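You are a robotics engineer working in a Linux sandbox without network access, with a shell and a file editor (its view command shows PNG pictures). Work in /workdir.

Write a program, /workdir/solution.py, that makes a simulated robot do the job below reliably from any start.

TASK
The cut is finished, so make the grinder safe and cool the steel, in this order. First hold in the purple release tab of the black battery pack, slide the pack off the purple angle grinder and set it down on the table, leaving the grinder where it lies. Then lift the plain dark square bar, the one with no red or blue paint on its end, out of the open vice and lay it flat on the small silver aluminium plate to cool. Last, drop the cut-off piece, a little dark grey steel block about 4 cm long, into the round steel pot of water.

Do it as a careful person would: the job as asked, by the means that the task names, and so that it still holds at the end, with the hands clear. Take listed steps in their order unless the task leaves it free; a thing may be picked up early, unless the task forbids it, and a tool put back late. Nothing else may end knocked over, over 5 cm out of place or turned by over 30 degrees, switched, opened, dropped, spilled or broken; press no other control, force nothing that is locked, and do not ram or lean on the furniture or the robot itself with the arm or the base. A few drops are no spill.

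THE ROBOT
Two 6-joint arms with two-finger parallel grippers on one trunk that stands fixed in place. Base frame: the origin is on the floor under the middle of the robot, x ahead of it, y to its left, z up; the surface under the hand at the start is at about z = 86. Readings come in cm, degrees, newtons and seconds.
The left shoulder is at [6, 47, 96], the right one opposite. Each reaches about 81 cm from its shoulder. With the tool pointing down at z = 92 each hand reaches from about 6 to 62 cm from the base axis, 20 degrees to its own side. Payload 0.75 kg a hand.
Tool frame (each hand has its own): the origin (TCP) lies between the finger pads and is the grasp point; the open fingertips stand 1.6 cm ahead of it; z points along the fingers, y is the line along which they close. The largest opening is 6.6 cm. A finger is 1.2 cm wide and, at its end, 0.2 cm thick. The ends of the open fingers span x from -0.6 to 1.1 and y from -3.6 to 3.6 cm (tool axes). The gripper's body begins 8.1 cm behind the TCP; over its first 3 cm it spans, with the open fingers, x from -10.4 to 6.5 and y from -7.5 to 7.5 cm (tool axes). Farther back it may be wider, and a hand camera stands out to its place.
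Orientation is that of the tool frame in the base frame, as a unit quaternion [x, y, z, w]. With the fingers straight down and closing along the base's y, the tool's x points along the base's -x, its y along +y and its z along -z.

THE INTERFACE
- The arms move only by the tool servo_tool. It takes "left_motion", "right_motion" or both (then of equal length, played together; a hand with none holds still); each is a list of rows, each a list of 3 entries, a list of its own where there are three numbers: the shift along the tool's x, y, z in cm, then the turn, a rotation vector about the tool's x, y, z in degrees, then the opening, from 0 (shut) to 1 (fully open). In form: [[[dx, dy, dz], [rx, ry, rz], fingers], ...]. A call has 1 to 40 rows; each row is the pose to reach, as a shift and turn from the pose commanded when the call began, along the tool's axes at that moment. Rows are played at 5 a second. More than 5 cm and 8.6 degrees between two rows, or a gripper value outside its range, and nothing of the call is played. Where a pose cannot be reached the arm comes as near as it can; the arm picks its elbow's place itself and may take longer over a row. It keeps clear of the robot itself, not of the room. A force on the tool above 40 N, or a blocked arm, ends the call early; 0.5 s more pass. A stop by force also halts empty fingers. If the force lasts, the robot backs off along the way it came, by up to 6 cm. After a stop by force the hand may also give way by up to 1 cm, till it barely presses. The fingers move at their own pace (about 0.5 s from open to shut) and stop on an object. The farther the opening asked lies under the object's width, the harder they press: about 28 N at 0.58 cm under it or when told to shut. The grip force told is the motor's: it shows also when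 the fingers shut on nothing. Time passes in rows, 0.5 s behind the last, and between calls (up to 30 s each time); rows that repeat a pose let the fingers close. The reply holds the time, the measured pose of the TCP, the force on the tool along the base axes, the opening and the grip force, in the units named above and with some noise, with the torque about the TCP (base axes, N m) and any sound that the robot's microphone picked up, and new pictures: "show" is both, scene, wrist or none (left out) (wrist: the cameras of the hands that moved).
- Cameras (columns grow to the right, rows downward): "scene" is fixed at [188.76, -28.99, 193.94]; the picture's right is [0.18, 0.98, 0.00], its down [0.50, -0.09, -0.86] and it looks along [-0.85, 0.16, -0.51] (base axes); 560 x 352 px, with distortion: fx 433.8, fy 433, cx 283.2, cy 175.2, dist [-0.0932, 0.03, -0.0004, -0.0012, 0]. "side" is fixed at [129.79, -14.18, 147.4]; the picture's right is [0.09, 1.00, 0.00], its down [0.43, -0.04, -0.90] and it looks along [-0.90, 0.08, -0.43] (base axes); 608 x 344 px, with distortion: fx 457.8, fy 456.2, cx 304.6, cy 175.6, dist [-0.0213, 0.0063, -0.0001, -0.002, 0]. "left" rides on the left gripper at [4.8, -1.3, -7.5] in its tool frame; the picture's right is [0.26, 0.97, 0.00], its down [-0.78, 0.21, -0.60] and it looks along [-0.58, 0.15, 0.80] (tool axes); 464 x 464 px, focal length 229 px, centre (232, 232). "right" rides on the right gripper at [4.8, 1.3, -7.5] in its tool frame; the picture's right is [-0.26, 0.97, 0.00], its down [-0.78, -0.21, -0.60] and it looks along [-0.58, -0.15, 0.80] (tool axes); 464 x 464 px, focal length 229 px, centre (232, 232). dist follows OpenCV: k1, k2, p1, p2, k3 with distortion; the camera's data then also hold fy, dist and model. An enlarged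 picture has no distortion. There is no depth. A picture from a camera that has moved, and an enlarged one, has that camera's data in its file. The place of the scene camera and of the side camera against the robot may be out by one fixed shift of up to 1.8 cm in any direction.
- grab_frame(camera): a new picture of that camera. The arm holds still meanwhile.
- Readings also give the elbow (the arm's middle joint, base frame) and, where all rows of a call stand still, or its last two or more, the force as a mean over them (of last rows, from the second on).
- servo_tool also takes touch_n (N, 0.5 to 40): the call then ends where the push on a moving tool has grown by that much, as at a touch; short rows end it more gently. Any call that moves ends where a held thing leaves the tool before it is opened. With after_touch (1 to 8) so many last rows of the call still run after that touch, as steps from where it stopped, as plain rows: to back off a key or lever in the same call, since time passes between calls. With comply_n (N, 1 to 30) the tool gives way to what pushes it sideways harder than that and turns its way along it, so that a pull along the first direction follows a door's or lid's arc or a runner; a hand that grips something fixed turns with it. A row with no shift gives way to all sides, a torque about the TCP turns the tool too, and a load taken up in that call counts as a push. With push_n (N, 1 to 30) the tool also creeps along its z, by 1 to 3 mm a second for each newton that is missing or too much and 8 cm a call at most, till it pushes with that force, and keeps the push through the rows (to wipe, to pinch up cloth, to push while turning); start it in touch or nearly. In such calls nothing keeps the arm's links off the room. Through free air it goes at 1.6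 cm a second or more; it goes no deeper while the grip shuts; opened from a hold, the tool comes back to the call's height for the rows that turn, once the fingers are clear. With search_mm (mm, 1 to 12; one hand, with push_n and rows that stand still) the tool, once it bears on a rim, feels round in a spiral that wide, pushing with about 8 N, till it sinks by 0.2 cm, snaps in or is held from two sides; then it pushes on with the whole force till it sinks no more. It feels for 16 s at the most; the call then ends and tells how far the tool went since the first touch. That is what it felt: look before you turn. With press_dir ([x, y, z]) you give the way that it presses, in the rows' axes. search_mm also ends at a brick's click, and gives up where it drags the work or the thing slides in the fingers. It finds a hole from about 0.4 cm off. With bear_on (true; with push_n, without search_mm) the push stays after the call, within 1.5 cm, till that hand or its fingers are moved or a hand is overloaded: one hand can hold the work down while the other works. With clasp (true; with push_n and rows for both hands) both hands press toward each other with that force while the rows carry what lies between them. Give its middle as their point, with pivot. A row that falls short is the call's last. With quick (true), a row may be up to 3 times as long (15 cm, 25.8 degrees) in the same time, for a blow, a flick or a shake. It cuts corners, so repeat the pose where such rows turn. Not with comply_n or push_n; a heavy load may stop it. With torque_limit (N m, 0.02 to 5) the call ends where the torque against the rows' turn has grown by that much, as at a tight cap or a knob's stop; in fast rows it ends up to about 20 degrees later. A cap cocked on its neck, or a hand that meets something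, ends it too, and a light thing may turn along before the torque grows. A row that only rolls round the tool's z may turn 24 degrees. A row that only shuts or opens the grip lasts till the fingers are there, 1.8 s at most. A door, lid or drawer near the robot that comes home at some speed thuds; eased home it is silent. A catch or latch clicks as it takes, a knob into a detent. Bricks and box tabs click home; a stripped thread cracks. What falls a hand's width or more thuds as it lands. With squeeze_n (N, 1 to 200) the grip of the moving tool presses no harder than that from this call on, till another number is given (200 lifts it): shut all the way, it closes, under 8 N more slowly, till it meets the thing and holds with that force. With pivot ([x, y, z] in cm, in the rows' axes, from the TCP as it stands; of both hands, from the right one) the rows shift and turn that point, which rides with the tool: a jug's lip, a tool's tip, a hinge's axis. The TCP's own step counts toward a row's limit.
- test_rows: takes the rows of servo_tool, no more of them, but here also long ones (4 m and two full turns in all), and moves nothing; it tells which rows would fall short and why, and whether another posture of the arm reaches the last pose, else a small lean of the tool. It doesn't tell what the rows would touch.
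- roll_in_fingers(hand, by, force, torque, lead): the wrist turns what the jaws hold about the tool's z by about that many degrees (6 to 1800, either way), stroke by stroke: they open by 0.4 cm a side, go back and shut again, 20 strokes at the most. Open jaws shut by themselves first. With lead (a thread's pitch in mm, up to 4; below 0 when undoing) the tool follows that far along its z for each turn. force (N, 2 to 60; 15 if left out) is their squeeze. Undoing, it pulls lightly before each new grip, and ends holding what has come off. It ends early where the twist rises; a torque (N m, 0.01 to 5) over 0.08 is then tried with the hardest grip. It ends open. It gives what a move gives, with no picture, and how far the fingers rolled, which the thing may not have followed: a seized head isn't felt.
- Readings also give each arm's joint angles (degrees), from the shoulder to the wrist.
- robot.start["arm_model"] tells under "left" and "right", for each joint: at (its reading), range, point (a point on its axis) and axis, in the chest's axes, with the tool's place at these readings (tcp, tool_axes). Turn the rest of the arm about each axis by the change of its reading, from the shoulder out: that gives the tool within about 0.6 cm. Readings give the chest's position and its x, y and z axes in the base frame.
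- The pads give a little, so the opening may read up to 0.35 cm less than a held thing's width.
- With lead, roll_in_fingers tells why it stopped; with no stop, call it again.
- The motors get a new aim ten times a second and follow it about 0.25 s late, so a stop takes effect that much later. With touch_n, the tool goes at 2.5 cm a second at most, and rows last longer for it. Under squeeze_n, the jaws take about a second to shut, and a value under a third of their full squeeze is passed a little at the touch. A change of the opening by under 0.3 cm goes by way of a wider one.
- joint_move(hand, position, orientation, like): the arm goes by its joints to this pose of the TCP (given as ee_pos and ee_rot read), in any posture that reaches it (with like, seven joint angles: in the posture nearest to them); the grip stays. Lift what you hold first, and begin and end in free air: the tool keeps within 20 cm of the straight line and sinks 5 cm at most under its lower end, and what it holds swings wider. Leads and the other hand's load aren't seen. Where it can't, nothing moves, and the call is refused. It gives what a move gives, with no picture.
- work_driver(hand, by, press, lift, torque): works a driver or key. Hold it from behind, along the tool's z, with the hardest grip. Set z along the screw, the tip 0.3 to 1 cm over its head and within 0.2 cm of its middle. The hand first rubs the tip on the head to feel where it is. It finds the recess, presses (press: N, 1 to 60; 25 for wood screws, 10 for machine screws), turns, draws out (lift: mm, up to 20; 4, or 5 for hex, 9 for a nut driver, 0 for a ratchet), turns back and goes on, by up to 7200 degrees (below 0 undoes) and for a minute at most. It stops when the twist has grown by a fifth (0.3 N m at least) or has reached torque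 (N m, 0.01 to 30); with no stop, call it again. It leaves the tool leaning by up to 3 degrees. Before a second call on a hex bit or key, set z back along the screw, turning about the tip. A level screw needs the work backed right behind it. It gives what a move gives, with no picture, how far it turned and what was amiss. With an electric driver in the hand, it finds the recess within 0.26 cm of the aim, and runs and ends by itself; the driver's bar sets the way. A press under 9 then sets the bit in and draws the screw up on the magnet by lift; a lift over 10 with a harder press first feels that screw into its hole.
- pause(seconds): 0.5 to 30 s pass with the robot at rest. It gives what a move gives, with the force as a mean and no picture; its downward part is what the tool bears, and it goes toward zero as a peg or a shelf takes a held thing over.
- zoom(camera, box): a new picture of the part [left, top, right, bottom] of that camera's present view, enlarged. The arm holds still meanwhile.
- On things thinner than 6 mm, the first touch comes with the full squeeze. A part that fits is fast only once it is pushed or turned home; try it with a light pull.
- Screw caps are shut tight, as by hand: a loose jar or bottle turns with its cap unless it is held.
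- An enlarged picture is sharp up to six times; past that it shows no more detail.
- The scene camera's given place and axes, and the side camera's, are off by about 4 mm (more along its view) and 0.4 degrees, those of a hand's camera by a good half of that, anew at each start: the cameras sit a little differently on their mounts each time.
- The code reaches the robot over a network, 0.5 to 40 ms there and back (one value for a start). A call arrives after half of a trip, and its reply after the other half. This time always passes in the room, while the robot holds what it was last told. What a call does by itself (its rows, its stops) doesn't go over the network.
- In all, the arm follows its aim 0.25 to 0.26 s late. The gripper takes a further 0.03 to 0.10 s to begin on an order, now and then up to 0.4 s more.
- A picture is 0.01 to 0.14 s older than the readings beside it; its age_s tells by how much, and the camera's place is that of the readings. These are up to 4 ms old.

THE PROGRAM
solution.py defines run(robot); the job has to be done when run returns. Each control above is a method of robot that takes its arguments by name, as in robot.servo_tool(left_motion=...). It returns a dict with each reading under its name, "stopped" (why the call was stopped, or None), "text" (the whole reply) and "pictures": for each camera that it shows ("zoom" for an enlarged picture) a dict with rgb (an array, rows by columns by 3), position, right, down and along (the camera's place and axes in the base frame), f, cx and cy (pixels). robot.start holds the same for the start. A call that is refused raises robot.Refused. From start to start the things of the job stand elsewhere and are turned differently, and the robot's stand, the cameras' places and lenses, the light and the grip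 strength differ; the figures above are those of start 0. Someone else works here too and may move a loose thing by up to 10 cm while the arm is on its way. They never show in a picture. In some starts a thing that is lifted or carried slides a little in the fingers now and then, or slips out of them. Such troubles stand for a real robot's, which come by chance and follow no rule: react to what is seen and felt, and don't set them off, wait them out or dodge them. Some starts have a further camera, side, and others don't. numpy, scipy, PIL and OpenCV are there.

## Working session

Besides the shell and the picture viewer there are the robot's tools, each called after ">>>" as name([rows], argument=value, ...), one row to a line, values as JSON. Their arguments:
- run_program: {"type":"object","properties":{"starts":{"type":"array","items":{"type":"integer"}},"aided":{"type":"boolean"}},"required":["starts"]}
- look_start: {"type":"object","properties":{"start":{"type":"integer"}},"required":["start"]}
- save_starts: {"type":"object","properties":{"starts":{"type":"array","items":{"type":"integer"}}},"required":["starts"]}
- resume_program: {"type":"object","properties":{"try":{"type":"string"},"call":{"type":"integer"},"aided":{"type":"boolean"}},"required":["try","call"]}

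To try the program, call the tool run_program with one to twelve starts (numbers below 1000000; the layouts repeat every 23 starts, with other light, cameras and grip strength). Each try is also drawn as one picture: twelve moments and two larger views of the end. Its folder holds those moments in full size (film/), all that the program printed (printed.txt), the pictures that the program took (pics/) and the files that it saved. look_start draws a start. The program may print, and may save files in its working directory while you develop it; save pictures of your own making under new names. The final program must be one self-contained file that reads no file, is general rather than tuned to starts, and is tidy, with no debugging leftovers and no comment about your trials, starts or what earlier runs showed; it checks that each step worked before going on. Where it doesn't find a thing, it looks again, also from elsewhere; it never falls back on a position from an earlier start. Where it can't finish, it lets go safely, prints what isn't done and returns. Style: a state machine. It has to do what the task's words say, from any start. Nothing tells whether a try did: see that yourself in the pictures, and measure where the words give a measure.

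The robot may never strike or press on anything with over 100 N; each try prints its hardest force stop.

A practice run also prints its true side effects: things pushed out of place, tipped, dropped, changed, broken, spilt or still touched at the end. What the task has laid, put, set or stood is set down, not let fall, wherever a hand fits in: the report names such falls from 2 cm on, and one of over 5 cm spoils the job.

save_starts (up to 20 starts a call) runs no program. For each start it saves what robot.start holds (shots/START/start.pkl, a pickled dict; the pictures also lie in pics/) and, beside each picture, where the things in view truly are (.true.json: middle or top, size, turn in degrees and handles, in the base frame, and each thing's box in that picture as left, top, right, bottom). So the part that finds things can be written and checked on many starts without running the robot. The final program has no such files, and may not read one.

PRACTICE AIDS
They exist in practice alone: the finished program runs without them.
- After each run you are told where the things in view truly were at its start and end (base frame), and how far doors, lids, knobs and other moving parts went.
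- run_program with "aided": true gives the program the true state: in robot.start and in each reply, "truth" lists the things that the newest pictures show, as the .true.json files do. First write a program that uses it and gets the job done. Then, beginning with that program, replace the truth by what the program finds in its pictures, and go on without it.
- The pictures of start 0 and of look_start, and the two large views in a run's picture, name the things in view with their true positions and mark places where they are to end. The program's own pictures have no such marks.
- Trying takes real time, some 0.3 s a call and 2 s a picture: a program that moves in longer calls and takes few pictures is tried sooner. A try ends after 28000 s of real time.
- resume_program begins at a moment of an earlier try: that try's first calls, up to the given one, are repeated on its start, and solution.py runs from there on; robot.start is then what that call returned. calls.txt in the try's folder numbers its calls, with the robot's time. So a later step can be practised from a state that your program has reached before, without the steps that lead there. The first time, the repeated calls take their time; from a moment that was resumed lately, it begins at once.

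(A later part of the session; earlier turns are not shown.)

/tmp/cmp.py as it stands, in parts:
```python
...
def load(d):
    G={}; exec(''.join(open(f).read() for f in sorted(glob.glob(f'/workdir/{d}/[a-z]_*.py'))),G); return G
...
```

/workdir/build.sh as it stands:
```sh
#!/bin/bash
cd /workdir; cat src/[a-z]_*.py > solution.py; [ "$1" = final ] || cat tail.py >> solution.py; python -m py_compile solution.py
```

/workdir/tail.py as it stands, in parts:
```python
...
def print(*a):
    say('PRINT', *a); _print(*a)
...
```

```bash
cd /workdir && cat src/e_world.py src/f_plan.py
```

```text
# ---------------------------------------------------------------- what is known of the scene

class World:
    """A Kalman filter over the things' places, the joints' offsets and the cameras' mounting errors."""

    def __init__(self, arms):
        self.arms = arms
        self.anchors = {}                 # the poses of the things that are known, as they were found
        self.traces = {}                  # the last places of those that are no longer known
        self.random = np.random.default_rng(0)
        spreads = {name: (1, 1, 1) for name in KINDS}
        spreads.update({camera: (0.35,) * 3 + (0.3,) * 3 for camera in ("scene", "side")})
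        for side in arms:
            spreads.update({side: (0.15,) * 3 + (0.2,) * 3, side + " joints": (2, 0.4, 0.5, 4, 1.5, 3.5)})
        ends = np.cumsum([len(spread) for spread in spreads.values()])
        self.slots = {key: slice(end - len(spread), end) for (key, spread), end in zip(spreads.items(), ends)}
        self.x = np.zeros(ends[-1])
        self.P = np.diag(np.concatenate(list(spreads.values())) ** 2.0)
        shared = np.zeros((len(self.x), 3))
        shared[self.slots["scene"]][:3] = shared[self.slots["side"]][:3] = 0.8 * np.eye(3)
        self.P += shared @ shared.T
        self.last_q = {side: arm.q for side, arm in arms.items()}
        for arm in arms.values():         # the readings are off by degrees, but only by millimetres at the fingers
            typical = Pose(arm.shoulder + 41 * X, DOWN)
            rows = np.zeros((3, len(self.x)))
            rows[:, self.slots[arm.side + " joints"]] = np.radians(
                [np.cross(axis, typical.p - point) for axis, point in arm.hinges(arm.ik(typical))]).T
            self.P = self.narrowed(rows.T @ rows / 0.5 ** 2)

    def narrowed(self, information):
        P = np.linalg.solve(np.eye(len(self.x)) + self.P @ information, self.P)
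        return (P + P.T) / 2

    def __contains__(self, name):
        return name in self.anchors

    def __getitem__(self, name):
        if name not in self:
            raise Trouble(f"it is not known where the {name} is")
        x, y, yaw = self.x[self.slots[name]]
        return self.anchors[name].moved((x, y, 0), yaw * Z)

    def put(self, name, pose, spread=0.7):
        slot = self.slots[name]
        self.anchors[name] = pose
        self.x[slot] = self.P[slot, :] = self.P[:, slot] = 0
        self.P[slot, slot] = np.diag([spread, spread, np.degrees(2 * spread / KINDS[name].size[0])]) ** 2

    def forget(self, name):
        if name in self:
            self.traces[name] = self[name].p
            del self.anchors[name]

    def last_place(self, name):
        return self[name].p if name in self else self.traces.get(name)

    def room(self, points, *skip):
        """How near the points come to any known thing but those named, up to 10."""
        gaps = [10.0]
        for name in set(self.anchors) - set(skip):
            local = (~self[name])(points)
            local = local[np.linalg.norm(local, axis=1) < KINDS[name].size.max() + 10]
            gaps += [part.distance(local).min() for part in KINDS[name].parts if len(local)]
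        return min(gaps)

    def doubt(self, arm):
        """How uncertain the hand's orientation still is, in degrees."""
        slot = self.slots[arm.side + " joints"]
        axes = np.array([axis for axis, _ in arm.hinges(arm.q)])
        return np.sqrt(np.trace(axes.T @ self.P[slot, slot] @ axes))

    # ---- from the unknowns to pixels

    def aim(self, view):
        """Gives the view its camera's pose as now estimated."""
        error = self.x[self.slots[view.camera]]
        if view.camera in self.arms:
            arm, offset = self.arms[view.camera], self.x[self.slots[view.camera + " joints"]]
            view.pose = arm.fk(view.q + offset) @ ~arm.fk(view.q) @ view.told @ Pose(error[:3], rot(error[3:]))
        else:
            view.pose = view.told.moved(error[:3], error[3:])

    def marks(self, view, names, pixels, supposed=()):
        """The visible edges of the named things, where they are known or `supposed` to be."""
        self.aim(view)
        things = {name: self[name] for name in self.anchors} | dict(supposed)
        marks = outline(things, names, view.pose.p, pixels / view.f)
        return only(marks, view.shows(marks.points))

    def jacobian(self, view, marks):
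        """How far each mark moves in the picture for a unit of each unknown."""
        speed = np.zeros((len(marks.points), len(self.x), 3))

        def turning(axis, origin):
            return np.radians(np.cross(axis, marks.points - origin))

        axes = view.pose.R.T if view.camera in self.arms else np.eye(3)
        first = self.slots[view.camera].start
        for k, axis in enumerate(axes):
            speed[:, first + k], speed[:, first + 3 + k] = -axis, -turning(axis, view.pose.p)
        if view.camera in self.arms:
            arm, slot = self.arms[view.camera], self.slots[view.camera + " joints"]
            speed[:, slot] = -np.stack([turning(*hinge) for hinge in arm.hinges(view.q + self.x[slot])], 1)
        for owner, name in enumerate(self.anchors):
            own, first = marks.owner == owner, self.slots[name].start
            speed[own, first], speed[own, first + 1] = X, Y
            speed[own, first + 2] = turning(Z, self[name].p)[own] * bool(KINDS[name].period)
        local, speed = (marks.points - view.pose.p) @ view.pose.R, speed @ view.pose.R
        flow = speed[..., :2] - speed[..., 2:] * (local[:, None, :2] / local[:, None, 2:])
        return (view.f * flow / local[:, None, 2:]).transpose(0, 2, 1)

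    # ---- learning from a picture

    def align(self, view, names, prior):
        """Moves the unknowns, within their uncertainty, to where the edges fit the picture best."""
        root = np.linalg.cholesky(self.P)
        for spread in (1.3, 0.3):
            marks = self.marks(view, names, 12)
            if len(marks.points) < 8:
                return
            flow = self.jacobian(view, marks) @ root
            _, sizes, basis = np.linalg.svd(flow.reshape(-1, len(self.x)), full_matrices=False)
            sizes = sizes / np.sqrt(len(flow))
            if sizes[0] * spread < 1.3:
                return
            basis, sizes = basis[sizes > 0.4], sizes[sizes > 0.4]
            flow, so_far = (flow @ basis.T).astype("f4"), basis @ np.linalg.solve(root, self.x - prior)
            places, _, layers, weights = view.strokes(marks)
            weights = np.float32(weights / (weights.sum() + 10))
            best, step = np.zeros((1, len(sizes))), np.full(len(sizes), spread)
            for blur in view.BLURS[view.BLURS <= sizes[0] * spread][::-1]:
                count = (3000 if len(best) > 1 else 12000) // len(best)
                trials = np.repeat(best, count, 0)
                trials = np.vstack([0 * step, best, trials + step * self.random.normal(size=trials.shape)]).astype("f4")
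                cells = (layers + view.index(*(np.float32(places[:, i]) + batch @ flow[:, i].T for i in (0, 1)))
                         for batch in np.array_split(trials, 16))
                rates = np.concatenate([view.evidence(blur, batch) @ weights for batch in cells])
                best = trials[np.argsort(((trials + so_far) ** 2).sum(1) / 250 - rates)[:40]]
                step = np.minimum(0.5 * step, 0.6 * blur / sizes)
            self.x = self.x + root @ (best[0] @ basis)

    def refine(self, view, names, prior):
        """Draws the edges onto the picture's; gives the uncertainty that is left."""
        P = self.P
        for reach in (3, 2, 1.5, 1.2, 1):
            marks = self.marks(view, names, 8)
            if not len(marks.points):
                break
            normals, offsets, sure = view.match(marks, reach)
            weights = view.strokes(marks)[3]
            weights = weights * sure / (1 + np.bincount(marks.owner, weights) / 25)[marks.owner]
            weights = weights / (0.7 ** 2 + (0.06 * view.f / view.depth(marks.points)) ** 2)
            J = np.einsum("ni,nik->nk", normals, self.jacobian(view, marks))
            P = self.narrowed(J.T @ (J * weights[:, None]))
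            self.x = prior + P @ (J.T @ (weights * (offsets + J @ (self.x - prior))))
        return P

    def support(self, views, names, supposed=()):
        """For each named thing in view: the share of its edges that the pictures bear out, and their amount."""
        owners = list(self.anchors | dict(supposed))
        amounts, sums = np.zeros((2, len(owners)))
        for view in views:
            marks = self.marks(view, names, 8, supposed)
            places, _, layers, weights = view.strokes(marks)
            found = view.evidence(1.8, layers + view.index(*places.T))
            np.add.at(amounts, marks.owner, weights)
            np.add.at(sums, marks.owner, weights * found)
        return {name: (total / amount, amount) for name, total, amount in zip(owners, sums, amounts) if amount > 1}

    def share(self, views, name, pose):
        """How well the views bear out a thing at that pose, from 0 to 1."""
        share, amount = self.support(views, [name], {name: pose}).get(name, (0, 0))
        return share * min(amount / (2 * KINDS[name].size[0]), 1)

    def suspicion(self, views, name, pose):
        """What speaks against a would-be bar or piece: it is inside something, part of something longer, or painted."""
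        if name not in ("bar", "piece"):
            return 0.0
        length, _, height = KINDS[name].size
        if self.room(pose(np.linspace(-0.5, 0.5, 20)[:, None] * length * X + height / 2 * Z), name) < -0.3:
            return 0.4
        if name == "piece":
            return max(0.1, *(self.share(views, name, pose @ Pose(x * X)) for x in (-4.6, 4.6))) - 0.1
        for view in views:
            along = (~pose)(self.marks(view, [name], 4, {name: pose}).points)[:, 0]
            for end in (along[along < -8], along[along > 8]):
                if len(end) > 3 and view.colourful(pose(0.95 * end[:, None] * X + height / 2 * Z)).mean() > 0.4:
                    return 1.0
        return 0.0

    def absorb(self, view, names):
        """Learns from those of the named things that one view shows where they were."""
        prior = self.x.copy()
        self.align(view, names, prior)
        P = self.refine(view, names, prior)
        support = self.support([view], names)
        borne_out = [name for name, (share, _) in support.items() if share > 0.25]
        if not borne_out:
            self.x, P = prior, self.P
        elif len(borne_out) < len(support):
            P = self.refine(view, borne_out, prior)
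        self.P = P
        for side, arm in self.arms.items():
            arm.offset = self.x[self.slots[side + " joints"]].copy()

    def admit(self, view):
        """Readies a new picture: blanks the robot out of it and allows for play in the joints."""
        view.q = self.arms[view.camera].q if view.camera in self.arms else None
        self.aim(view)
        for side, arm in self.arms.items():
            own = side == view.camera
            if own:
                travel = min(np.abs(arm.q - self.last_q[side]).max() / 15, 1.0)
                slot, self.last_q[side] = self.slots[side + " joints"], arm.q
                self.P[slot, slot] += (0.1 + travel) * np.diag(vec(0.12, 0.1, 0.1, 0.2, 0.2, 0.2) ** 2)
            shape = fingers(arm.width) + arm.held() + ([] if own else HOUSING)
            for corners in [arm.pose(part) for part in shape] + ([] if own else arm.limbs(arm.q)):
                view.cover(view.open, fill(corners, 4), 8 if own else 3)

    def uncovered(self, view, *names):
        """The part of a view that neither the robot nor a known thing takes up, but for those named."""
        mask = view.open.copy()
        self.aim(view)
        for other in set(self.anchors) - {"plate", *names}:
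            for part in KINDS[other].parts:
                view.cover(mask, self[other](part.corners()), 2)
        return mask

    def search(self, name, on, rest, views, centre, reach, **turned):
        """The likeliest places of a thing that lies on the table, or on the thing named by `on`."""
        masks = [self.uncovered(view, name, on) for view in views]
        return Search(name, rest.moved((TABLE + FLOORS.get(on, 0)) * Z), views, masks).run(centre, reach, **turned)

    def pot_floor(self, view):
        """A map of the pot's floor: how much darker each place shows in the view than what lies round it."""
        pot, line = self["pot"], np.arange(-6.5, 6.6, 0.2)
        floor = vec(*product(line, line, [1.2]))
        self.aim(view)
        inside = np.hypot(*floor.T[:2]) < POT[0].bore
        seen = inside & view.shows(pot(floor)) & ~POT[0].hides((~pot)(view.pose.p), floor)
        seen = cv2.erode(seen.astype("u1").reshape(len(line), -1), np.ones((3, 3)))
        tone = view.tones[..., 0].take(view.index(*view.project(pot(floor)).T)).reshape(seen.shape)
        dark = cv2.morphologyEx(tone * seen, cv2.MORPH_BLACKHAT, cv2.getStructuringElement(cv2.MORPH_ELLIPSE, (13, 13)))
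        return cv2.erode(dark * seen, np.ones((3, 3)))

    def clutter(self, views, patches):
        """For each patch of points on the table: how much edge shows there, from 0 where it is bare to 1."""
        total, count = np.zeros(len(patches)), np.zeros(len(patches))
        for view in views:
            mask, edges = self.uncovered(view), cv2.dilate(view.ridges.max(0), np.ones((5, 5))) > 0.7
            for k, points in enumerate(patches):
                pixels = view.index(*view.project(points).T)
                pixels = pixels[(mask.take(pixels) > 0) & (view.depth(points) > 1)]
                total[k], count[k] = total[k] + edges.take(pixels).sum(), count[k] + len(pixels)
        return (total + 1) / (count + 1)
# ---------------------------------------------------------------- planning

HOVER = 7.0       # how far short of its goal the hand stops for a last look
BARRED = np.inf

# `hold` is the tool's pose in the frame of the thing; `span` is the thing's width between the fingers.
Grip = namedtuple("Grip", "arm hold span opening")


def pointing(heading, tilt):
    """The fingers down, then tilted toward the hand camera's side and turned about the vertical."""
    return rot(heading * Z) @ rot(tilt * Y) @ DOWN


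def raised(pose, by=HOVER):
    return pose.moved(by * Z)


def backed_off(pose, by=HOVER):
    return pose @ Pose(-by * Z)


def likeness(R, poses):
    """How many of the poses are turned about as R is."""
    return sum(max(1 - np.linalg.norm(rotvec(R @ pose.R.T)) / 70, 0) for pose in poses)


class Planner:
    """Chooses poses and ways that keep an arm clear of the table and of the known things."""

    def __init__(self, world):
        self.world = world

    def hand_room(self, poses, opening, *skip):
        """The least room round the hand at these poses; the table counts for all but the fingers."""
        points = hand_points(opening)
        lowest = min(pose(points[points[:, 2] < -7])[:, 2].min() for pose in poses)
        return min(lowest - TABLE - 1.5, self.world.room(np.vstack([pose(points) for pose in poses]), *skip))

    @staticmethod
    def cheapest(options, penalty):
        """Of (cost, option) pairs, the least sum of cost and penalty, and its option; None if all are barred."""
        least, best = BARRED, None
        for cost, option in sorted(options, key=itemgetter(0)):
            if cost < least:
                cost += penalty(option)
            if cost < least:
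                least, best = cost, option
        return least, best

    @staticmethod
    def tightness(room, least, ample):
        return BARRED if room < least else 4 * max(ample - room, 0) / ample

    @staticmethod
    def strain(arm, poses):
        """The penalty for poses that stretch the arm; BARRED if one is beyond its easy reach."""
        postures = [arm.easy_ik(pose) for pose in poses]
        if any(q is None for q in postures):
            return BARRED
        return max(62 - postures[0][2], 0) / 7 + np.abs(postures[0] - arm.q).max() / 300

    def route(self, arm, goal):
        """Joint readings on the way to `goal`; the hand is drawn up at both ends as far as it takes to pass freely."""
        def margins(q):
            points = arm.body(q)
            return vec(self.world.room(points), points[:, 2].min() - TABLE - 8)

        def spare(a, b, ends, growth):
            """The least margin to spare from a to b; near the `ends` it need only grow from what it is there."""
            way = np.linspace(a, b, int(np.abs(b - a).max() / 3) + 2)
            places = np.array([arm.fk(q).p for q in way])
            needed = [margins(q) - 0.5 + growth * np.linalg.norm(places - arm.fk(q).p, axis=1)[:, None] for q in ends]
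            return (np.array([margins(q) for q in way]) - np.minimum(4, np.min(needed, 0))).min()

        def drawn_up(q, by):
            pose = arm.fk(q + arm.offset)
            tops = [arm.ik(raised(pose, by)), arm.ik(backed_off(pose, by)), q - vec(0, 1.4 * by, 0, 0, 0, 0)]
            rated = [(min(spare(q, top, [q], 0), 0), top) for top in tops if top is not None]
            return max(rated, key=itemgetter(0))

        routes = []
        for by in (0, 5, 10, 16, 23, 30):
            (leaving, a), (arriving, b) = (drawn_up(q, by) if by else (0, q) for q in (arm.q, goal))
            routes.append((min(leaving, arriving, spare(a, b, (a, b), vec(0.3, 0.7))), [a, b, goal] if by else [goal]))
            if routes[-1][0] >= 0:
                break
        least, corners = max(routes, key=itemgetter(0))
        if least < -1.5:
            raise Trouble("there is no clear way for the arm")
        return corners

    def vantage(self, arm, target, used, steepness):
        """A pose from which the hand's camera sees `target`, looking another way than from the poses `used`."""
        options = []
        for heading, tilt, distance in product(range(0, 360, 30), (-40, -20, 0, 20, 40), (29, 34)):
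            R = pointing(heading, tilt)
            sight = R @ unit(vec(-0.3, 0, 1))
            pose = Pose(target - distance * sight - R @ EYE, R)
            if -sight[2] > steepness:
                cost = distance / 20 + abs(tilt) / 60 + 3 * likeness(R, used) + self.strain(arm, [pose])
                options.append((cost, pose))

        def penalty(pose):
            points = target + vec(*product((-3, 3), (-3, 3), (0.5,)))
            hidden = np.zeros(len(points), bool)
            for name in self.world.anchors:
                at = self.world[name]
                for part in KINDS[name].parts if np.linalg.norm((at.p - target)[:2]) > 6 else ():
                    hidden |= part.hides((~at)(pose(EYE)), (~at)(points))
            return 3 * hidden.mean() + self.tightness(self.hand_room([pose], WIDEST), 6, 6)

        return self.cheapest(options, penalty)[1]

    def stick_grip(self, name, arms, slant, delivery, failed):
        """The best grip on the bar or the piece, counting in its `delivery` and shunning poses that `failed` there."""
        length, width, _ = KINDS[name].size
        at, options = self.world[name], []
        failed = [~at @ pose for pose in failed if np.linalg.norm(pose.p - at.p) < length / 2 + 2]
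        if length > WIDEST:
            ways = list(product(np.arange(-7, 7.1, 0.5), (0, 180), [width]))
        else:
            ways = [*product((0, -1.2, 1.2), (0, 20, 160, 180, 200, 340), [width]), (0, 90, length), (0, 270, length)]
        for arm, (offset, turn, span), tilt in product(arms, ways, (0, 12, 24, 35, 42, 50, -12, -24, -35, -42, -50)):
            lowest = TIPS * np.cos(np.radians(tilt)) + 0.6 * abs(np.sin(np.radians(tilt)))
            hold = Pose((offset, 0, lowest + (0.25 if at(offset * X)[2] < TABLE + 1 else -0.3)), pointing(turn, tilt))
            cost = 0.6 * abs(offset) + abs(abs(tilt) - slant) / 20 + abs(wrap(turn, 90)) / 12 + (span > width)
            cost += 0.5 * arms.index(arm) + likeness(hold.R, failed)
            cost += self.strain(arm, [at @ hold, backed_off(at @ hold)])
            options += [(cost + 0.7 * tight, Grip(arm, hold, span, span + 2.2 - tight)) for tight in (0, 1)]
        skip = [name] + ["plate"] * int(at.p[2] > TABLE + 0.2)

        def penalty(grip):
            poses = [backed_off(at @ grip.hold, by) for by in (0, 2, 4.5, HOVER)]
            tightness = self.tightness(self.hand_room(poses, grip.opening, *skip), 0.3, 1.3)
            return tightness if tightness == BARRED else tightness + delivery(grip)[0]

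        return self.cheapest(options, penalty)[1]

    def laying(self, grip, views=()):
        """The cost and the tool's pose of laying the bar over the middle of the plate, lengthwise if it can be."""
        plate, turns = self.world["plate"], np.arange(0, 360, 15)
        bars = [plate @ placed(0, 0, FLOORS["plate"], turn) for turn in turns]
        costs = np.abs(wrap(turns, 180)) / 60
        if views:
            patch = fill(lump(0, (-12, 12), (-1.5, 1.5), 0), 1)
            beyond = [bar(patch)[KINDS["plate"].parts[0].distance((~plate @ bar)(patch)) > 1] for bar in bars]
            costs = costs + 6 * self.world.clutter(views, beyond)

        def penalty(bar):
            poses = [raised(bar @ grip.hold, up) for up in (0, HOVER)]
            strain = self.strain(grip.arm, poses)
            if strain == BARRED:
                return strain
            return (strain + self.tightness(self.world.room(bar(fill(bounds("bar"))), "bar", "plate"), 1, 3.5)
                    + self.tightness(self.hand_room(poses[:1], grip.opening, "bar", "plate"), 0.3, 1.5))

        cost, bar = self.cheapest(zip(costs, bars), penalty)
        return cost, bar and bar @ grip.hold

    def dropping(self, arm, span):
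        """The cost and the tool's pose of holding the piece just inside the mouth of the pot."""
        rim = self.world["pot"](KINDS["pot"].size[2] * Z)
        options = [(abs(tilt) / 50 - depth / 3 + 0.6, Pose(rim - depth * Z, pointing(heading, tilt)))
                   for heading, tilt, depth in product(range(0, 360, 30), (-35, -24, -12, 0, 12, 24, 35), (0.3, 1.8))]
        options = [(cost + self.strain(arm, [pose, backed_off(pose)]), pose) for cost, pose in options]
        return self.cheapest(options, lambda pose: self.tightness(self.hand_room([pose], span + 1.2, "piece"), 1, 2))

    def pack_spot(self, grip, seat, views):
        """A bare part of the table, beside the pack's seat on the grinder, where the hand can stand it."""
        ground = placed(*seat.p[:2], TABLE, seat.yaw)
        spots = [ground @ Pose((x, side * y, 0)) for x in (-2, 1, 4) for y in (11.5, 13.5, 15.5) for side in (-1, 1)]
        patch = fill(lump(0, (-5, 5), (-6, 6), 0), 0.7)
        costs = 15 * self.world.clutter(views, [spot(patch) for spot in spots])
        costs += [np.linalg.norm(spot.p - ground.p) / 10 for spot in spots]

        def penalty(spot):
            poses = [raised(spot @ grip.hold, up) for up in (0, 10)]
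            room = min(self.world.room(spot(fill(bounds("pack")))), self.hand_room(poses, WIDEST))
            return self.strain(grip.arm, poses) + self.tightness(room, 1.5, 3.5)

        return self.cheapest(zip(costs, spots), penalty)[1]
```

```bash
cd /workdir && cat src/g_look.py
```

```text
# ---------------------------------------------------------------- looking for things

class Lookout:
    """Takes pictures, moves the hands to where they see well, and keeps the world up to date."""

    STRAY = 13.0      # how far round its last place a thing is sought first

    def __init__(self, robot, world, plan):
        self.robot, self.world, self.plan = robot, world, plan
        self.arms = list(world.arms.values())
        self.fixed = [camera for camera in ("scene", "side") if camera in robot.start["pictures"]]
        self.middle = np.mean([arm.shoulder for arm in self.arms], 0) * (1, 1, 0) + vec(43, 0, TABLE)
        self.active = None
        self.views = []

    # ---- moving about

    def park(self, arm):
        pose = Pose(arm.shoulder + vec(24, 0, 22), DOWN)
        if np.linalg.norm(arm.pose.p - pose.p) > 5:
            arm.swing(self.plan.route(arm, arm.ik(pose)))

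    def go(self, arm, pose):
        """Takes one hand to a pose in free air, with the other out of its way."""
        for other in self.arms:
            if other is not arm:
                self.park(other)
        self.active, goal = arm, arm.ik(pose)
        if goal is None:
            raise Trouble("a pose is out of reach")
        arm.swing(self.plan.route(arm, goal))

    def nearest(self, point):
        """The arms, the handier for that point first."""
        return sorted(self.arms, key=lambda arm: np.linalg.norm(arm.shoulder - point) - 15 * (arm is self.active))

    def visit(self, target, arms, used, steepness=0.6):
        """Looks at a point from a new side, with the first of the arms that can; False if none can."""
        for arm in arms:
            pose = self.plan.vantage(arm, target, used, steepness)
            if pose:
                used.append(pose)
                self.go(arm, pose)
                self.look(arm, target)
                return True
        return False

    # ---- pictures

    def enlarged(self, camera, point, half):
        """A fixed camera's view of `half` centimetres to either side of a point."""
        picture = self.robot.start["pictures"][camera]
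        x, y, depth = np.array([picture["right"], picture["down"], picture["along"]]) @ (point - picture["position"])
        size = vec(*picture["rgb"].shape[1::-1])
        reach = size * min(half * picture["f"] / depth / size[0], 0.5)
        centre = np.clip(picture["f"] * vec(x, y) / depth + (picture["cx"], picture["cy"]), reach, size - reach)
        reply = self.robot.zoom(camera=camera, box=[int(edge) for edge in (*(centre - reach), *(centre + reach))])
        return View(camera, reply["pictures"]["zoom"])

    def doubted(self, views, share):
        """The things that are well within these views, but less borne out than that share of their proof."""
        return [name for name, (found, amount) in self.world.support(views, list(self.world.anchors)).items()
                if found < share * KINDS[name].proof and amount > 4 * KINDS[name].size[0]]

    def take_in(self, views):
        """Learns from new views. A thing that seems nudged is let loose; one that seems gone is sought again."""
        world, self.views = self.world, views
        for view in views:
            world.admit(view)
        for name in self.doubted([view for view in views if view.camera in self.fixed], 1.0):
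            world.put(name, world[name], 1.0)
        for view in views:
            world.absorb(view, list(world.anchors))
        for name in self.doubted(views, 0.5):
            self.sees(name)

    def around(self, point):
        return [self.enlarged(camera, point, 25) for camera in self.fixed]

    def look(self, arm, point=None):
        """Takes in the hand camera's picture, and the fixed cameras' views round a point if one is given."""
        views = [] if point is None else self.around(point)
        self.take_in(views + [View(arm.side, self.robot.grab_frame(camera=arm.side)["pictures"][arm.side])])

    def overview(self):
        self.take_in([self.enlarged(camera, self.middle + y * Y, 36) for camera in self.fixed for y in (-25, 25)])

    # ---- finding

    def adopt(self, name, leads, views):
        """Believes the best lead of a search, if the views bear it out."""
        rate, pose = leads[0]
        if rate > KINDS[name].proof:
            self.world.put(name, pose, 1.5)
            for view in views:
                self.world.absorb(view, [name])
        return rate > KINDS[name].proof

    def leads(self, name, views, near=None):
        """Likely places of a thing, near a point or anywhere, as (rate, pose), best first."""
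        leads = []
        for rank, found in enumerate(self.searches(name, views, near)):
            leads += [(rate - self.world.suspicion(views, name, pose) - 0.02 * rank, pose) for rate, pose in found]
            if any(rate > KINDS[name].proof + 0.15 for rate, _ in leads):
                break
        return sorted(leads, key=lambda lead: -lead[0])

    def searches(self, name, views, near):
        """Seeks a thing in each way that it may lie, the likeliest first."""
        world = self.world
        for bed, rest in BEDS.get(name, [(None, UPRIGHT)]):
            search = partial(world.search, name, bed, rest, views)
            if bed is None:
                yield search(self.middle, vec(26, 54)) if near is None else search(near, self.STRAY)
            elif bed in world:
                seat = world[bed] @ SEATS.get(bed, Pose())
                if near is None or np.linalg.norm((seat.p - near)[:2]) < self.STRAY + 5:
                    rate, pose = search(seat.p, 6, yaw=seat.yaw, swing=20 if bed in SEATS else 180)[0]
                    yield [(max(rate, world.share(views, name, pose)) if name == "pack" else rate, pose)]
        if name == "bar" and near is not None and len({view.camera for view in views}) > 1:
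            yield [self.leaning(name, views, near)]

    def leaning(self, name, views, near):
        """The likeliest place of a bar that leans on something with one end on the table."""
        def sloped(slope, *where, **turned):
            rest = Pose(KINDS[name].size[0] / 2 * abs(np.sin(np.radians(slope))) * Z, rot(slope * Y))
            rate, pose = self.world.search(name, None, rest, views, *where, **turned)[0]
            return rate, slope, pose

        best = max(sloped(slope, near, self.STRAY) for slope in range(-60, 61, 8))
        for step in (4, 2, 1):
            _, slope, pose = best
            best = max(best, *(sloped(slope + by, pose.p, 2, yaw=pose.yaw, swing=8) for by in (-step, step)))
        return best[0], best[2]

    def firm(self, name, wary=True):
        """Whether the latest views plainly show a thing where it is thought to be and, if `wary`, no look-alike."""
        if name not in self.world:
            return False
        case = self.views, name, self.world[name]
        return self.world.share(*case) - (self.world.suspicion(*case) if wary else 0) > KINDS[name].proof + 0.1

    def sees(self, name, near=None):
        """Whether the latest views show a thing where it was, or else near there."""
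        near = self.world[name].p if near is None else near
        return self.firm(name) or self.adopt(name, self.leads(name, self.views, near), self.views)

    def sees_in_pot(self):
        """Whether something lies in the pot; two looks must agree, as a glint on the water can deceive one."""
        used, maps = [], []
        while len(maps) < 3 and self.visit(self.world["pot"].p, self.nearest(self.world["pot"].p), used, 0.97):
            maps.append(self.world.pot_floor(self.views[-1]))
            if (np.array(maps) > 0.08).sum(0).max() > 1:
                return True
        return False

    def survey(self, large, small):
        """Places the things from the fixed cameras; the large ones in one camera, which brings the other into line."""
        self.overview()
        first = [view for view in self.views if view.camera == self.fixed[0]]
        for name in large:
            self.adopt(name, self.leads(name, first), first)
        for view in self.views[len(first):]:
            self.world.absorb(view, list(self.world.anchors))
        for name in large + small:
            if name not in self.world:
                self.adopt(name, self.leads(name, self.views), self.views)
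        self.views = []

    def guesses(self, name):
        """Where to look for a thing: its last place, then what the fixed cameras suggest, then all over the table."""
        place = self.world.last_place(name)
        for _ in range(2):
            if place is not None:
                yield from [place] * 3
            self.overview()
            yield from (pose.p for _, pose in self.leads(name, self.views)[:3])
            yield from (self.middle + (x, y, 0) for y in (0, 20, -20, 40, -40) for x in (-10, 10))

    def find(self, name, looks=None):
        """Looks from one place after another, or from so many at most, until a thing is plainly seen."""
        if name in self.world and not self.firm(name):
            self.take_in(self.around(self.world[name].p))
        if self.firm(name):
            return
        used = []
        for guess in islice(self.guesses(name), looks):
            for _ in range(2):
                if not (self.visit(guess, self.nearest(guess), used) and self.sees(name, guess)):
                    break
                if self.firm(name):
                    return
                guess = self.world[name].p
            self.world.forget(name)
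        raise Lost(f"the {name} is nowhere to be seen")

    def study(self, arm, point):
        """Looks at a point from several sides until the arm knows where its hand truly is; True if that took a look."""
        used = [arm.pose] * (arm is self.active)
        known = len(used)
        for _ in range(3):
            if arm is not self.active or self.world.doubt(arm) > 0.55:
                self.visit(point, [arm], used)
        return len(used) > known
```

```bash
cd /workdir && ./build.sh && echo ok; ls runs | tail -30; grep -l "does not come free\|still hangs" runs/*/printed.txt | tr '\n' ' '
```

```text
ok
043_start203
043_start204
043_start205
043_start206
043_start207
043_start208
043_start209
044_start210
044_start211
044_start212
044_start213
044_start214
044_start215
044_start216
044_start217
044_start218
044_start219
045_start218
045_start219
046_start100
046_start102
046_start11
046_start12
046_start203
046_start205
046_start218
046_start219
047_start220
047_start221
047_start222
runs/029_start44/printed.txt runs/031_start57/printed.txt runs/035_start15/printed.txt runs/038_start16/printed.txt runs/039_start2/printed.txt runs/040_start2/printed.txt runs/047_start220/printed.txt 
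```

>>> run_program(starts=[220,221], aided=true)

```text
start 220: the program ran to its end; ended at 468 s after 259 calls; force stops 0; side effects: none; picture: runs/048_start220/film.png
truly, at the start (base frame, cm): angle grinder middle [52.4, -24.7, 90.8], turned 0.0 degrees; square steel bar middle [47.6, 2.5, 95.1], turned 90.0 degrees; aluminium coupon middle [58.5, 34.2, 86.2], turned 68.0 degrees; steel sample middle [36.0, 9.5, 86.6], turned 161.0 degrees; quench pot middle [33.0, 0.0, 92.5], turned 90.0 degrees; battery release tab middle [35.5, -20.5, 96.2], turned to -0.0 degrees (shut 0.0, open 14.0); battery pack middle [38.3, -20.5, 92.1], turned 0.0 degrees; vice jaw middle [54.0, 0.0, 92.5], slid to 3.0 (shut 0.0, open 3.2)
truly, at the end (base frame, cm): angle grinder middle [55.2, -24.7, 90.8], turned 1.0 degrees; square steel bar middle [47.6, 2.5, 95.1], turned 90.0 degrees; aluminium coupon middle [58.5, 34.2, 86.2], turned 68.0 degrees; steel sample middle [36.0, 9.5, 86.6], turned 161.0 degrees; quench pot middle [33.0, 0.0, 92.5], turned 90.0 degrees; battery release tab middle [38.2, -20.9, 96.2], turned to -0.0 degrees (shut 0.0, open 14.0); ear defenders middle [40.0, 70.0, 90.1], turned 90.0 degrees; battery pack middle [41.0, -20.8, 92.1], turned 1.0 degrees
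truly, parts that move: battery release tab turns from 0 (shut) to 14 (open) degrees: -0 at the start, -0 to 14 on the way, -0 at the end; vice jaw slides from 0 (shut) to 32 (open) mm: 30 at the start, 30 to 30 on the way, 30 at the end; grinder switch slides from 0 (shut) to 12 (open) mm: 0 at the start, 0 to 0 on the way, 0 at the end; cut-off disc turns from 0 (shut) to 360 (open) degrees: 0 at the start, 0 to 0 on the way, 0 at the end; vice screw handle turns from 0 (shut) to 2880 (open) degrees: 2700 at the start, 2700 to 2700 on the way, 2700 at the end
free_pack: the pack does not come free
free_pack: the pack does not come free
free_pack: the pack does not come free
free_pack: the pack does not come free
free_pack: the pack does not come free
free_pack: the pack does not come free
free_pack: the pack does not come free
free_pack: the pack does not come free
Not done: the pack is not off the grinder and set down on the table
Not done: the bar is not laid on the plate
Not done: the piece is not in the pot

start 221: the program ran to its end; ended at 284 s after 124 calls; force stops 0; side effects: none; picture: runs/048_start221/film.png
truly, at the start (base frame, cm): angle grinder middle [52.4, -24.7, 90.8], turned 0.0 degrees; square steel bar middle [47.6, 2.5, 95.1], turned 90.0 degrees; aluminium coupon middle [49.0, 19.1, 86.2], turned -37.0 degrees; steel sample middle [30.0, 9.9, 86.6], turned -120.0 degrees; quench pot middle [33.0, 0.0, 92.5], turned 90.0 degrees; battery release tab middle [35.5, -20.5, 96.2], turned to -0.0 degrees (shut 0.0, open 14.0); battery pack middle [38.3, -20.5, 92.1], turned 0.0 degrees; grinder switch middle [54.6, -23.9, 89.6], slid to 0.0 (shut 0.0, open 1.2); ear defenders middle [40.0, 70.0, 90.1], turned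 90.0 degrees; vice jaw middle [54.0, 0.0, 92.5], slid to 3.0 (shut 0.0, open 3.2); cut-off disc middle [65.4, -20.5, 94.3], turned to 0.0 degrees (shut 0.0, open 360.0)
truly, at the end (base frame, cm): angle grinder middle [52.7, -24.6, 90.8], turned 0.0 degrees; square steel bar middle [49.2, 18.9, 87.0], turned 143.0 degrees; aluminium coupon middle [49.3, 18.9, 86.2], turned -37.0 degrees; steel sample middle [36.0, -1.8, 87.0], turned 147.0 degrees; quench pot middle [33.0, 0.0, 92.5], turned 90.0 degrees; battery release tab middle [36.7, -33.5, 95.3], turned to -0.0 degrees (shut 0.0, open 14.0); battery pack middle [39.4, -33.6, 91.2], turned 0.0 degrees; ear defenders middle [40.0, 70.0, 90.1], turned 90.0 degrees
truly, parts that move: battery release tab turns from 0 (shut) to 14 (open) degrees: -0 at the start, -0 to 14 on the way, -0 at the end; grinder switch slides from 0 (shut) to 12 (open) mm: 0 at the start, 0 to 0 on the way, 0 at the end; vice jaw slides from 0 (shut) to 32 (open) mm: 30 at the start, 30 to 30 on the way, 30 at the end; cut-off disc turns from 0 (shut) to 360 (open) degrees: 0 at the start, 0 to 0 on the way, -0 at the end; vice screw handle turns from 0 (shut) to 2880 (open) degrees: 2700 at the start, 2700 to 2700 on the way, 2700 at the end
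The piece was let go inside the pot, but does not show under the water
```

```bash
cd /workdir && cp final_043.py solution.py; sed -n '/== grip_pack/,/== recover/p' runs/048_start220/out.txt | head -75 | cut -c1-200; python - <<'E'
import pickle
L=pickle.load(open('runs/048_start220/log.pkl','rb'))
for i in range(24,40):
    n,k,r=L[i]; print(i,n,r.get('right_gripper_width'),r.get('right_grip_force'),r.get('right_wrist_torque'),r.get('heard'))
print(L[27][2]['text'][:1500])
E
```

```text
== grip_pack call 17 t 74
   go right [ 37.94 -20.38 105.45] z [ 0.  0. -1.] q [ 42.  12.  77.  -6.  92. -53.] err [ 0.19 -0.24 -0.24]
   view 12 call 19 right grind 0.78/136 vice 0.70/99 pot 0.71/53 bar 0.77/33 plate 0.57/15 [-2.02 -0.41 -0.27  5.74  0.49  3.19] 0.38
   firm grinder with pack True 0.78 0.00 [-0.1   0.13 -0.17]
      line 20 [ 37.92 -20.33 100.45] err [0.1  0.23 0.14] [ 0.14 -0.04 -0.  ] F [3.5 3.  8.3] w 6.61
   view 13 call 21 right grind 0.80/158 vice 0.75/101 pot 0.67/56 bar 0.79/31 plate 0.44/12 [-1.91 -0.41 -0.17  5.68  0.45  3.26] 0.37
   firm grinder with pack True 0.80 0.00 [-0.1   0.17 -0.16]
      line 22 [ 37.92 -20.29  99.75] err [-0.03 -0.03 -0.24] [-0.07  0.12  0.34] F [ 9.8 10.1  4.5] w 6.61
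      line 23 [ 37.92 -20.29  99.75] err [-0.02 -0.07 -0.09] [-0.21  0.13 -0.05] F [-1.7 -2.1 -8.9] w 6.61
      line 24 [ 37.92 -20.29  97.45] err [-0.19  0.08 -0.29] [-0.27  0.21  0.16] F [2.9 1.7 7. ] w 6.61
      line 25 [ 38.28 -20.29  96.13] err [-0.2   0.08  0.8 ] [ 0.45 -0.64 -0.05] F [-16.7 -10.4   8.2] w 6.44
   ! 26 None click
      grip 0 5.46
== free_pack call 26 t 92
      line 27 [ 38.98 -20.29  95.93] err [-0.4   0.1   0.93] [ 0.35 -0.75  0.02] F [-23.4 -13.5   8. ] w 5.49
      line 28 [ 39.09 -20.29  96.06] err [-0.37  0.21  0.93] [ 0.47 -0.81 -0.07] F [-23.6 -13.5   7.4] w 5.57
      line 29 [ 39.21 -20.29  96.19] err [-0.37  0.3   0.95] [ 0.12 -0.85 -0.  ] F [-18.5  -8.5   9.6] w 5.65
      line 30 [ 39.34 -20.29  96.31] err [-0.42  0.27  1.02] [ 0.39 -0.69  0.03] F [-22.3 -10.7   7.5] w 5.75
      line 31 [ 39.47 -20.29  96.43] err [-0.42  0.31  1.09] [ 0.52 -0.88  0.11] F [-21.4 -11.2   8. ] w 5.80
      line 32 [ 39.58 -20.29  95.93] err [-0.85  0.29  1.38] [ 0.97 -0.12  0.18] F [ 2.7  7.2 15.1] w 5.49
      line 33 [ 39.69 -20.29  96.06] err [-0.66  0.46  1.03] [ 0.74 -0.11  0.39] F [-23.9 -11.9   9. ] w 5.59
      line 34 [ 39.81 -20.3   96.19] err [-0.64  0.52  0.99] [ 0.64 -1.07  0.35] F [-25.5 -11.    7.1] w 5.68
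      line 35 [ 39.94 -20.3   96.31] err [-0.6   0.5   1.02] [ 0.58 -0.64  0.31] F [-23.5 -10.6   8.2] w 5.74
      line 36 [ 40.07 -20.3   96.43] err [-0.62  0.5   1.11] [ 0.81 -0.63  0.2 ] F [-23.9 -10.3   8. ] w 5.77
PRINT free_pack: the pack does not come free
== recover call 36 t 110
== grip_pack call 44 t 125
   go right [ 38.2  -20.36 105.45] z [ 0.  0. -1.] q [ 42.  12.  76.  -6.  92. -51.] err [ 0.01 -0.11  0.28]
   view 16 call 46 right vice 0.72/106 pot 0.74/46 bar 0.78/33 plate 0.57/15 grind 0.68/60 pack 0.80/80 [-1.95 -0.44 -0.23  5.67  0.39  3.35] 0.37
   firm pack True 0.80 0.00 [-0.13  0.13 -1.51]
      line 47 [ 38.19 -20.36 100.45] err [-0.06  0.08 -0.  ] [-0.12  0.14 -0.24] F [2.2 2.  7.4] w 6.61
   view 17 call 48 right vice 0.72/107 pot 0.66/53 bar 0.83/33 plate 0.47/11 grind 0.70/41 pack 0.79/111 [-1.87 -0.47 -0.04  5.64  0.32  3.34] 0.37
   firm pack True 0.79 0.00 [-0.11  0.16 -1.14]
      line 49 [ 38.21 -20.33  99.75] err [-0.1   0.11 -0.09] [-0.06  0.04 -0.02] F [0.7 3.1 6.4] w 6.61
      line 50 [ 38.21 -20.33  99.75] err [ 0.01 -0.08 -0.09] [-0.12  0.12 -0.02] F [-2.5 -1.  -1.3] w 6.61
      line 51 [ 38.21 -20.33  99.75] err [-0.01 -0.01 -0.09] [ 0.09  0.17 -0.05] F [-0.8 -1.8 -5.2] w 6.61
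      line 52 [ 38.21 -20.33  97.45] err [ 0.21  0.05 -0.12] [-0.09 -0.38  0.05] F [3.3 1.8 6.3] w 6.61
      line 53 [ 38.56 -20.34  96.13] err [ 0.11 -0.04  0.78] [ 0.42 -1.08  0.13] F [-14.  -10.3   6.1] w 6.50
   ! 54 None click
      grip 0 5.50
== free_pack call 54 t 144
      line 55 [ 39.26 -20.36  95.93] err [-0.31  0.14  0.89] [ 0.25 -0.61  0.28] F [-22.2 -13.2   7.8] w 5.50
      line 56 [ 39.38 -20.36  96.06] err [-0.26  0.26  0.94] [ 0.33 -0.95  0.44] F [-22.5 -11.3   6.4] w 5.57
      line 57 [ 39.49 -20.36  96.19] err [-0.3   0.25  0.96] [ 0.47 -1.07  0.57] F [-23.  -11.3   5.4] w 5.66
      line 58 [ 39.62 -20.36  96.31] err [-0.28  0.32  1.02] [ 0.66 -0.69  0.47] F [-21.7 -11.3   6.7] w 5.74
      line 59 [ 39.75 -20.37  96.43] err [-0.29  0.25  1.02] [ 0.43 -0.74  0.53] F [-21.8 -11.9   7.2] w 5.81
      line 60 [ 39.86 -20.37  95.93] err [-0.7   0.32  1.53] [ 1.01 -0.29  0.67] F [ 1.6  6.  17.4] w 5.47
      line 61 [ 39.98 -20.37  96.06] err [-0.66  0.39  1.21] [ 0.73 -0.2   0.98] F [-24.  -13.    9.5] w 5.59
      line 62 [ 40.09 -20.37  96.19] err [-0.39  0.52  0.96] [ 0.62 -0.79  0.76] F [-24.7 -10.4   5.6] w 5.69
      line 63 [ 40.22 -20.37  96.31] err [-0.48  0.55  1.03] [ 0.75 -0.83  0.86] F [-21.4  -8.1   7.4] w 5.76
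      line 64 [ 40.35 -20.38  96.43] err [-0.49  0.56  1.03] [ 0.65 -0.69  0.94] F [-23.9  -9.9   8.2] w 5.78
PRINT free_pack: the pack does not come free
== recover call 64 t 169
== grip_pack call 72 t 185
   go right [ 38.65 -20.3  105.45] z [ 0.  0. -1.] q [ 41.  13.  75.  -6.  92. -53.] err [ 0.08 -0.1   0.16]
   view 20 call 74 right vice 0.72/106 pot 0.73/47 bar 0.76/33 plate 0.58/15 grind 0.60/62 pack 0.85/80 [-1.89 -0.48 -0.07  5.57  0.2   3.44] 0.36
   firm pack True 0.85 0.00 [-0.1   0.19 -0.51]
      line 75 [ 38.62 -20.31 100.45] err [-0.08  0.06 -0.2 ] [-0.07  0.09 -0.37] F [3.5 3.2 7.8] w 6.59
   view 21 call 76 right vice 0.73/107 pot 0.67/53 bar 0.80/33 plate 0.43/11 grind 0.53/50 pack 0.82/112 [-1.83 -0.48  0.05  5.52  0.13  3.43] 0.36
   firm pack True 0.82 0.00 [-0.09  0.2  -0.37]
      line 77 [ 38.63 -20.3   99.75] err [-0.07  0.11 -0.23] [-0.   -0.06 -0.13] F [2.2 2.8 6.3] w 6.59
      line 78 [ 38.63 -20.3   99.75] err [ 0.05 -0.04 -0.23] [0.23 0.13 0.52] F [-6.9 -4.7 -5.9] w 6.59
      line 79 [ 38.63 -20.3   99.75] err [ 0.09 -0.13  0.03] [-0.28 -0.03  0.09] F [-2.  -2.2 -9.1] w 6.59
      line 80 [ 38.63 -20.3   99.75] err [-0.01 -0.03  0.09] [ 0.12 -0.21  0.17] F [15.5 12.6  3.6] w 6.59
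      line 81 [ 38.63 -20.3   97.45] err [-0.12  0.01 -0.01] [-0.03  0.44 -0.19] F [3.4 1.3 6.2] w 6.59
      line 82 [ 38.99 -20.3   96.13] err [-0.01  0.08  0.74] [ 0.52 -0.82 -0.48] F [-14.7  -9.5   4. ] w 6.51
   ! 83 None click
      grip 0 5.48
== free_pack call 83 t 205
      line 84 [ 39.69 -20.31  95.93] err [-0.48  0.16  0.9 ] [ 0.32 -0.41 -0.01] F [-22.6 -13.2   6.6] w 5.50
      line 85 [ 39.8  -20.31  96.06] err [-0.34  0.34  0.89] [ 0.43 -0.83 -0.15] F [-23.8 -12.1   5.9] w 5.58
      line 86 [ 39.92 -20.31  96.19] err [-0.23  0.34  0.91] [ 0.67 -0.67 -0.09] F [-18.8 -10.    7.1] w 5.63
      line 87 [ 40.05 -20.31  96.31] err [-0.23  0.35  0.95] [ 0.78 -0.99  0.09] F [-18.9  -9.9   6.1] w 5.73
      line 88 [ 40.18 -20.31  96.43] err [-0.25  0.32  0.96] [ 0.75 -1.15  0.09] F [-19.7  -9.9   5.1] w 5.80
      line 89 [ 40.29 -20.31  95.93] err [-0.65  0.42  1.56] [ 1.1  -0.52  0.1 ] F [ 2.2  6.6 15.9] w 5.48
24 servo_tool 6.61 0.1 [-0.2, 0.33, 0.0] None
25 servo_tool 6.44 0.1 [0.14, -0.65, -0.09] None
26 servo_tool 5.46 20.5 [-0.13, -0.66, 0.01] click
27 servo_tool 5.49 21.1 [0.13, -1.37, -0.17] None
28 servo_tool 5.57 21.0 [0.06, -1.84, -0.22] None
29 servo_tool 5.65 20.5 [0.0, -1.79, -0.14] None
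30 servo_tool 5.75 21.4 [0.12, -1.41, -0.2] None
31 servo_tool 5.8 20.8 [0.13, -1.42, -0.15] None
32 servo_tool 5.49 21.1 [-0.2, 0.61, -0.11] None
33 servo_tool 5.59 21.3 [0.19, -0.98, -0.12] None
34 servo_tool 5.68 21.4 [0.12, -1.91, -0.13] None
35 servo_tool 5.74 20.8 [0.11, -1.43, -0.24] None
36 servo_tool 5.77 21.0 [0.16, -1.41, -0.19] None
37 servo_tool 5.45 20.9 [-0.07, 0.35, 0.13] None
38 servo_tool 5.45 20.4 [-0.08, 0.26, 0.04] None
39 servo_tool 5.44 19.8 [0.02, 0.13, 0.0] None
clock: 65.3
left_ee_pos: [29.76, 46.94, 118.17]
left_ee_rot: [0.001, 1.0, 0.004, 0.004]
left_contact_force: [4.0, 1.0, 1.8]
left_mean force: [3.21, -0.05, 1.05]
left_wrist_torque: [0.06, 0.03, -0.03]
left_gripper_width: 6.59
left_grip_force: 0.1
left_joint angles: [0.5, -18.6, 0.0, 85.4, -0.5, 112.8, 0.2]
left_elbow: [2.2, 46.91, 126.43]
right_ee_pos: [38.95, -20.58, 96.35]
right_ee_rot: [0.741, -0.668, -0.012, 0.063]
right_contact_force: [-23.4, -13.5, 8.0]
right_mean force: [-23.46, -13.43, 7.71]
right_wrist_torque: [0.13, -1.37, -0.17]
right_gripper_width: 5.49
right_grip_force: 21.1
right_joint angles: [38.6, 19.1, 0.0, 82.9, 0.1, 85.4, -57.3]
right_elbow: [18.14, -37.29, 122.43]
right joints allow a turn about the tool's z of: [230.0, -110.0]
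chest position: [-0.06, -0.0, 96.0]
chest axes: [[1.0, 0.0, 0.0006], [0.0, 1.0, 0.0], [-0.0006, 0.0, 1.0]]
```

```bash
cd /workdir && sed -n '/== grip_pack/,/== set_pack/p' runs/048_start221/out.txt | head -45 | cut -c1-200; python - <<'E'
import pickle,glob
for d in sorted(glob.glob('runs/04[0-68]_start*/log.pkl')):
    L=pickle.load(open(d,'rb'))
    out=[]
    first=None
    for i,(n,k,r) in enumerate(L):
        if n=='servo_tool' and 'right_motion' in k and k['right_motion'][-1][2]==0 and first is None: first=i
        if r.get('heard') and first: out.append((i-first,r['heard']))
    if first: print(d.split('/')[1],first,L[first][2]['right_gripper_width'],L[first][2]['right_grip_force'],out[:4])
E
```

```text
== grip_pack call 14 t 74
   go right [ 37.72 -20.37 105.45] z [ 0.  0. -1.] q [ 39.  11.  77.   2.  91. -49.] err [ 0.3  -0.08 -0.03]
   view 12 call 16 right grind 0.84/139 vice 0.81/101 pot 0.76/54 bar 0.89/33 plate 0.59/15 [ 0.95  0.29  0.03 -1.95  0.77 -1.02] 0.37
   firm grinder with pack True 0.84 0.00 [-0.35  0.1   0.05]
      line 17 [ 37.67 -20.41 100.45] err [ 0.09 -0.08  0.06] [-0.13 -0.16  0.1 ] F [4.5 2.3 6.4] w 6.60
   view 13 call 18 right grind 0.85/155 vice 0.81/102 pot 0.75/60 bar 0.89/32 plate 0.66/12 [ 0.93  0.32 -0.01 -2.    0.75 -1.02] 0.36
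   firm grinder with pack True 0.85 0.00 [-0.36  0.1   0.07]
      line 19 [ 37.66 -20.41  99.75] err [-0.01 -0.01  0.09] [0.02 0.19 0.02] F [3.6 1.2 7.4] w 6.60
      line 20 [ 37.66 -20.41  97.45] err [-0.09  0.01 -0.17] [0.14 0.03 0.12] F [2.7 1.8 6.3] w 6.60
      line 21 [ 38.02 -20.41  96.13] err [-0.04  0.13  0.43] [ 0.11 -0.45 -0.76] F [-16.  -10.3   5.4] w 6.52
   ! 22 None click
      grip 0 5.47
== free_pack call 22 t 93
      line 23 [ 38.72 -20.41  95.93] err [-0.55  0.32  0.54] [ 0.05 -0.07 -0.23] F [-22.9 -13.1   8.2] w 5.50
      line 24 [ 38.83 -20.41  96.06] err [-0.38  0.41  0.49] [ 0.1 -0.9 -0.2] F [-22.2  -9.9   1.9] w 5.58
   ! 25 None pop
      line 25 [ 38.95 -20.41  96.19] err [-0.3   0.4   0.47] [ 0.55 -0.62 -0.06] F [-17.3  -7.4   4.6] w 5.55
== slide_pack call 25 t 98
      line 26 [ 38.02 -20.41  99.48] err [ 0.06 -0.01 -1.02] [-0.84  0.44 -0.41] F [18.8 13.6 -3.5] w 5.48
   held [('battery ', [38.3, -20.7, 93.9], 0)]
   view 14 call 29 scene vice 0.87/139 pot 0.75/87 bar 0.87/97 grind 0.71/113
   view 15 call 29 side vice 0.84/167 pot 0.77/42 bar 0.85/48 grind 0.66/101
   view 16 call 29 right vice 0.82/64 pot 0.71/44 bar 0.92/25 plate 0.67/14 grind 0.73/20 [ 0.95  0.24 -0.01 -2.03  0.78 -1.06] 0.37
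      line 30 [ 38.02 -20.41 105.98] err [-0.08 -0.09 -0.15] [-0.22  0.03 -0.37] F [ -7.8  -5.9 -15.4] w 5.48
== set_pack call 30 t 110
040_start0 25 5.47 28.1 [(0, 'click'), (3, 'pop'), (26, 'click'), (65, 'thud')]
040_start2 27 5.5 20.7 [(0, 'click'), (29, 'click'), (32, 'pop'), (62, 'thud')]
041_start100 25 5.49 21.4 [(0, 'click'), (3, 'pop')]
041_start102 22 5.47 32.9 [(0, 'click'), (3, 'pop')]
041_start104 27 5.52 30.9 [(0, 'click'), (3, 'pop')]
041_start107 26 5.49 28.2 [(0, 'click'), (3, 'pop')]
041_start108 23 5.5 23.8 [(0, 'click'), (3, 'pop')]
041_start109 23 5.49 32.8 [(0, 'click'), (3, 'pop')]
041_start110 23 5.43 33.2 [(0, 'click'), (3, 'pop')]
041_start111 25 5.46 32.2 [(0, 'click'), (3, 'pop')]
042_start101 22 5.48 27.4 [(0, 'click'), (3, 'pop')]
042_start103 26 5.47 32.4 [(0, 'click'), (2, 'pop')]
042_start105 24 5.52 26.3 [(0, 'click'), (3, 'pop')]
042_start106 25 5.5 32.6 [(0, 'click'), (3, 'pop')]
042_start112 23 5.49 32.4 [(0, 'click'), (3, 'pop')]
042_start113 22 5.47 31.2 [(0, 'click'), (4, 'pop')]
042_start114 25 5.51 27.0 [(0, 'click'), (3, 'pop')]
042_start115 24 5.49 24.0 [(0, 'click'), (3, 'pop')]
042_start116 23 5.47 22.3 [(0, 'click'), (3, 'pop')]
042_start117 22 5.46 33.1 [(0, 'click'), (3, 'pop')]
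045_start218 25 5.5 32.0 [(0, 'click'), (3, 'pop')]
045_start219 23 5.46 32.9 [(0, 'click'), (4, 'pop')]
046_start205 67 1.1 31.5 []
048_start220 26 5.46 20.5 [(0, 'click'), (28, 'click'), (57, 'click'), (92, 'click')]
048_start221 22 5.47 32.5 [(0, 'click'), (3, 'pop')]
```

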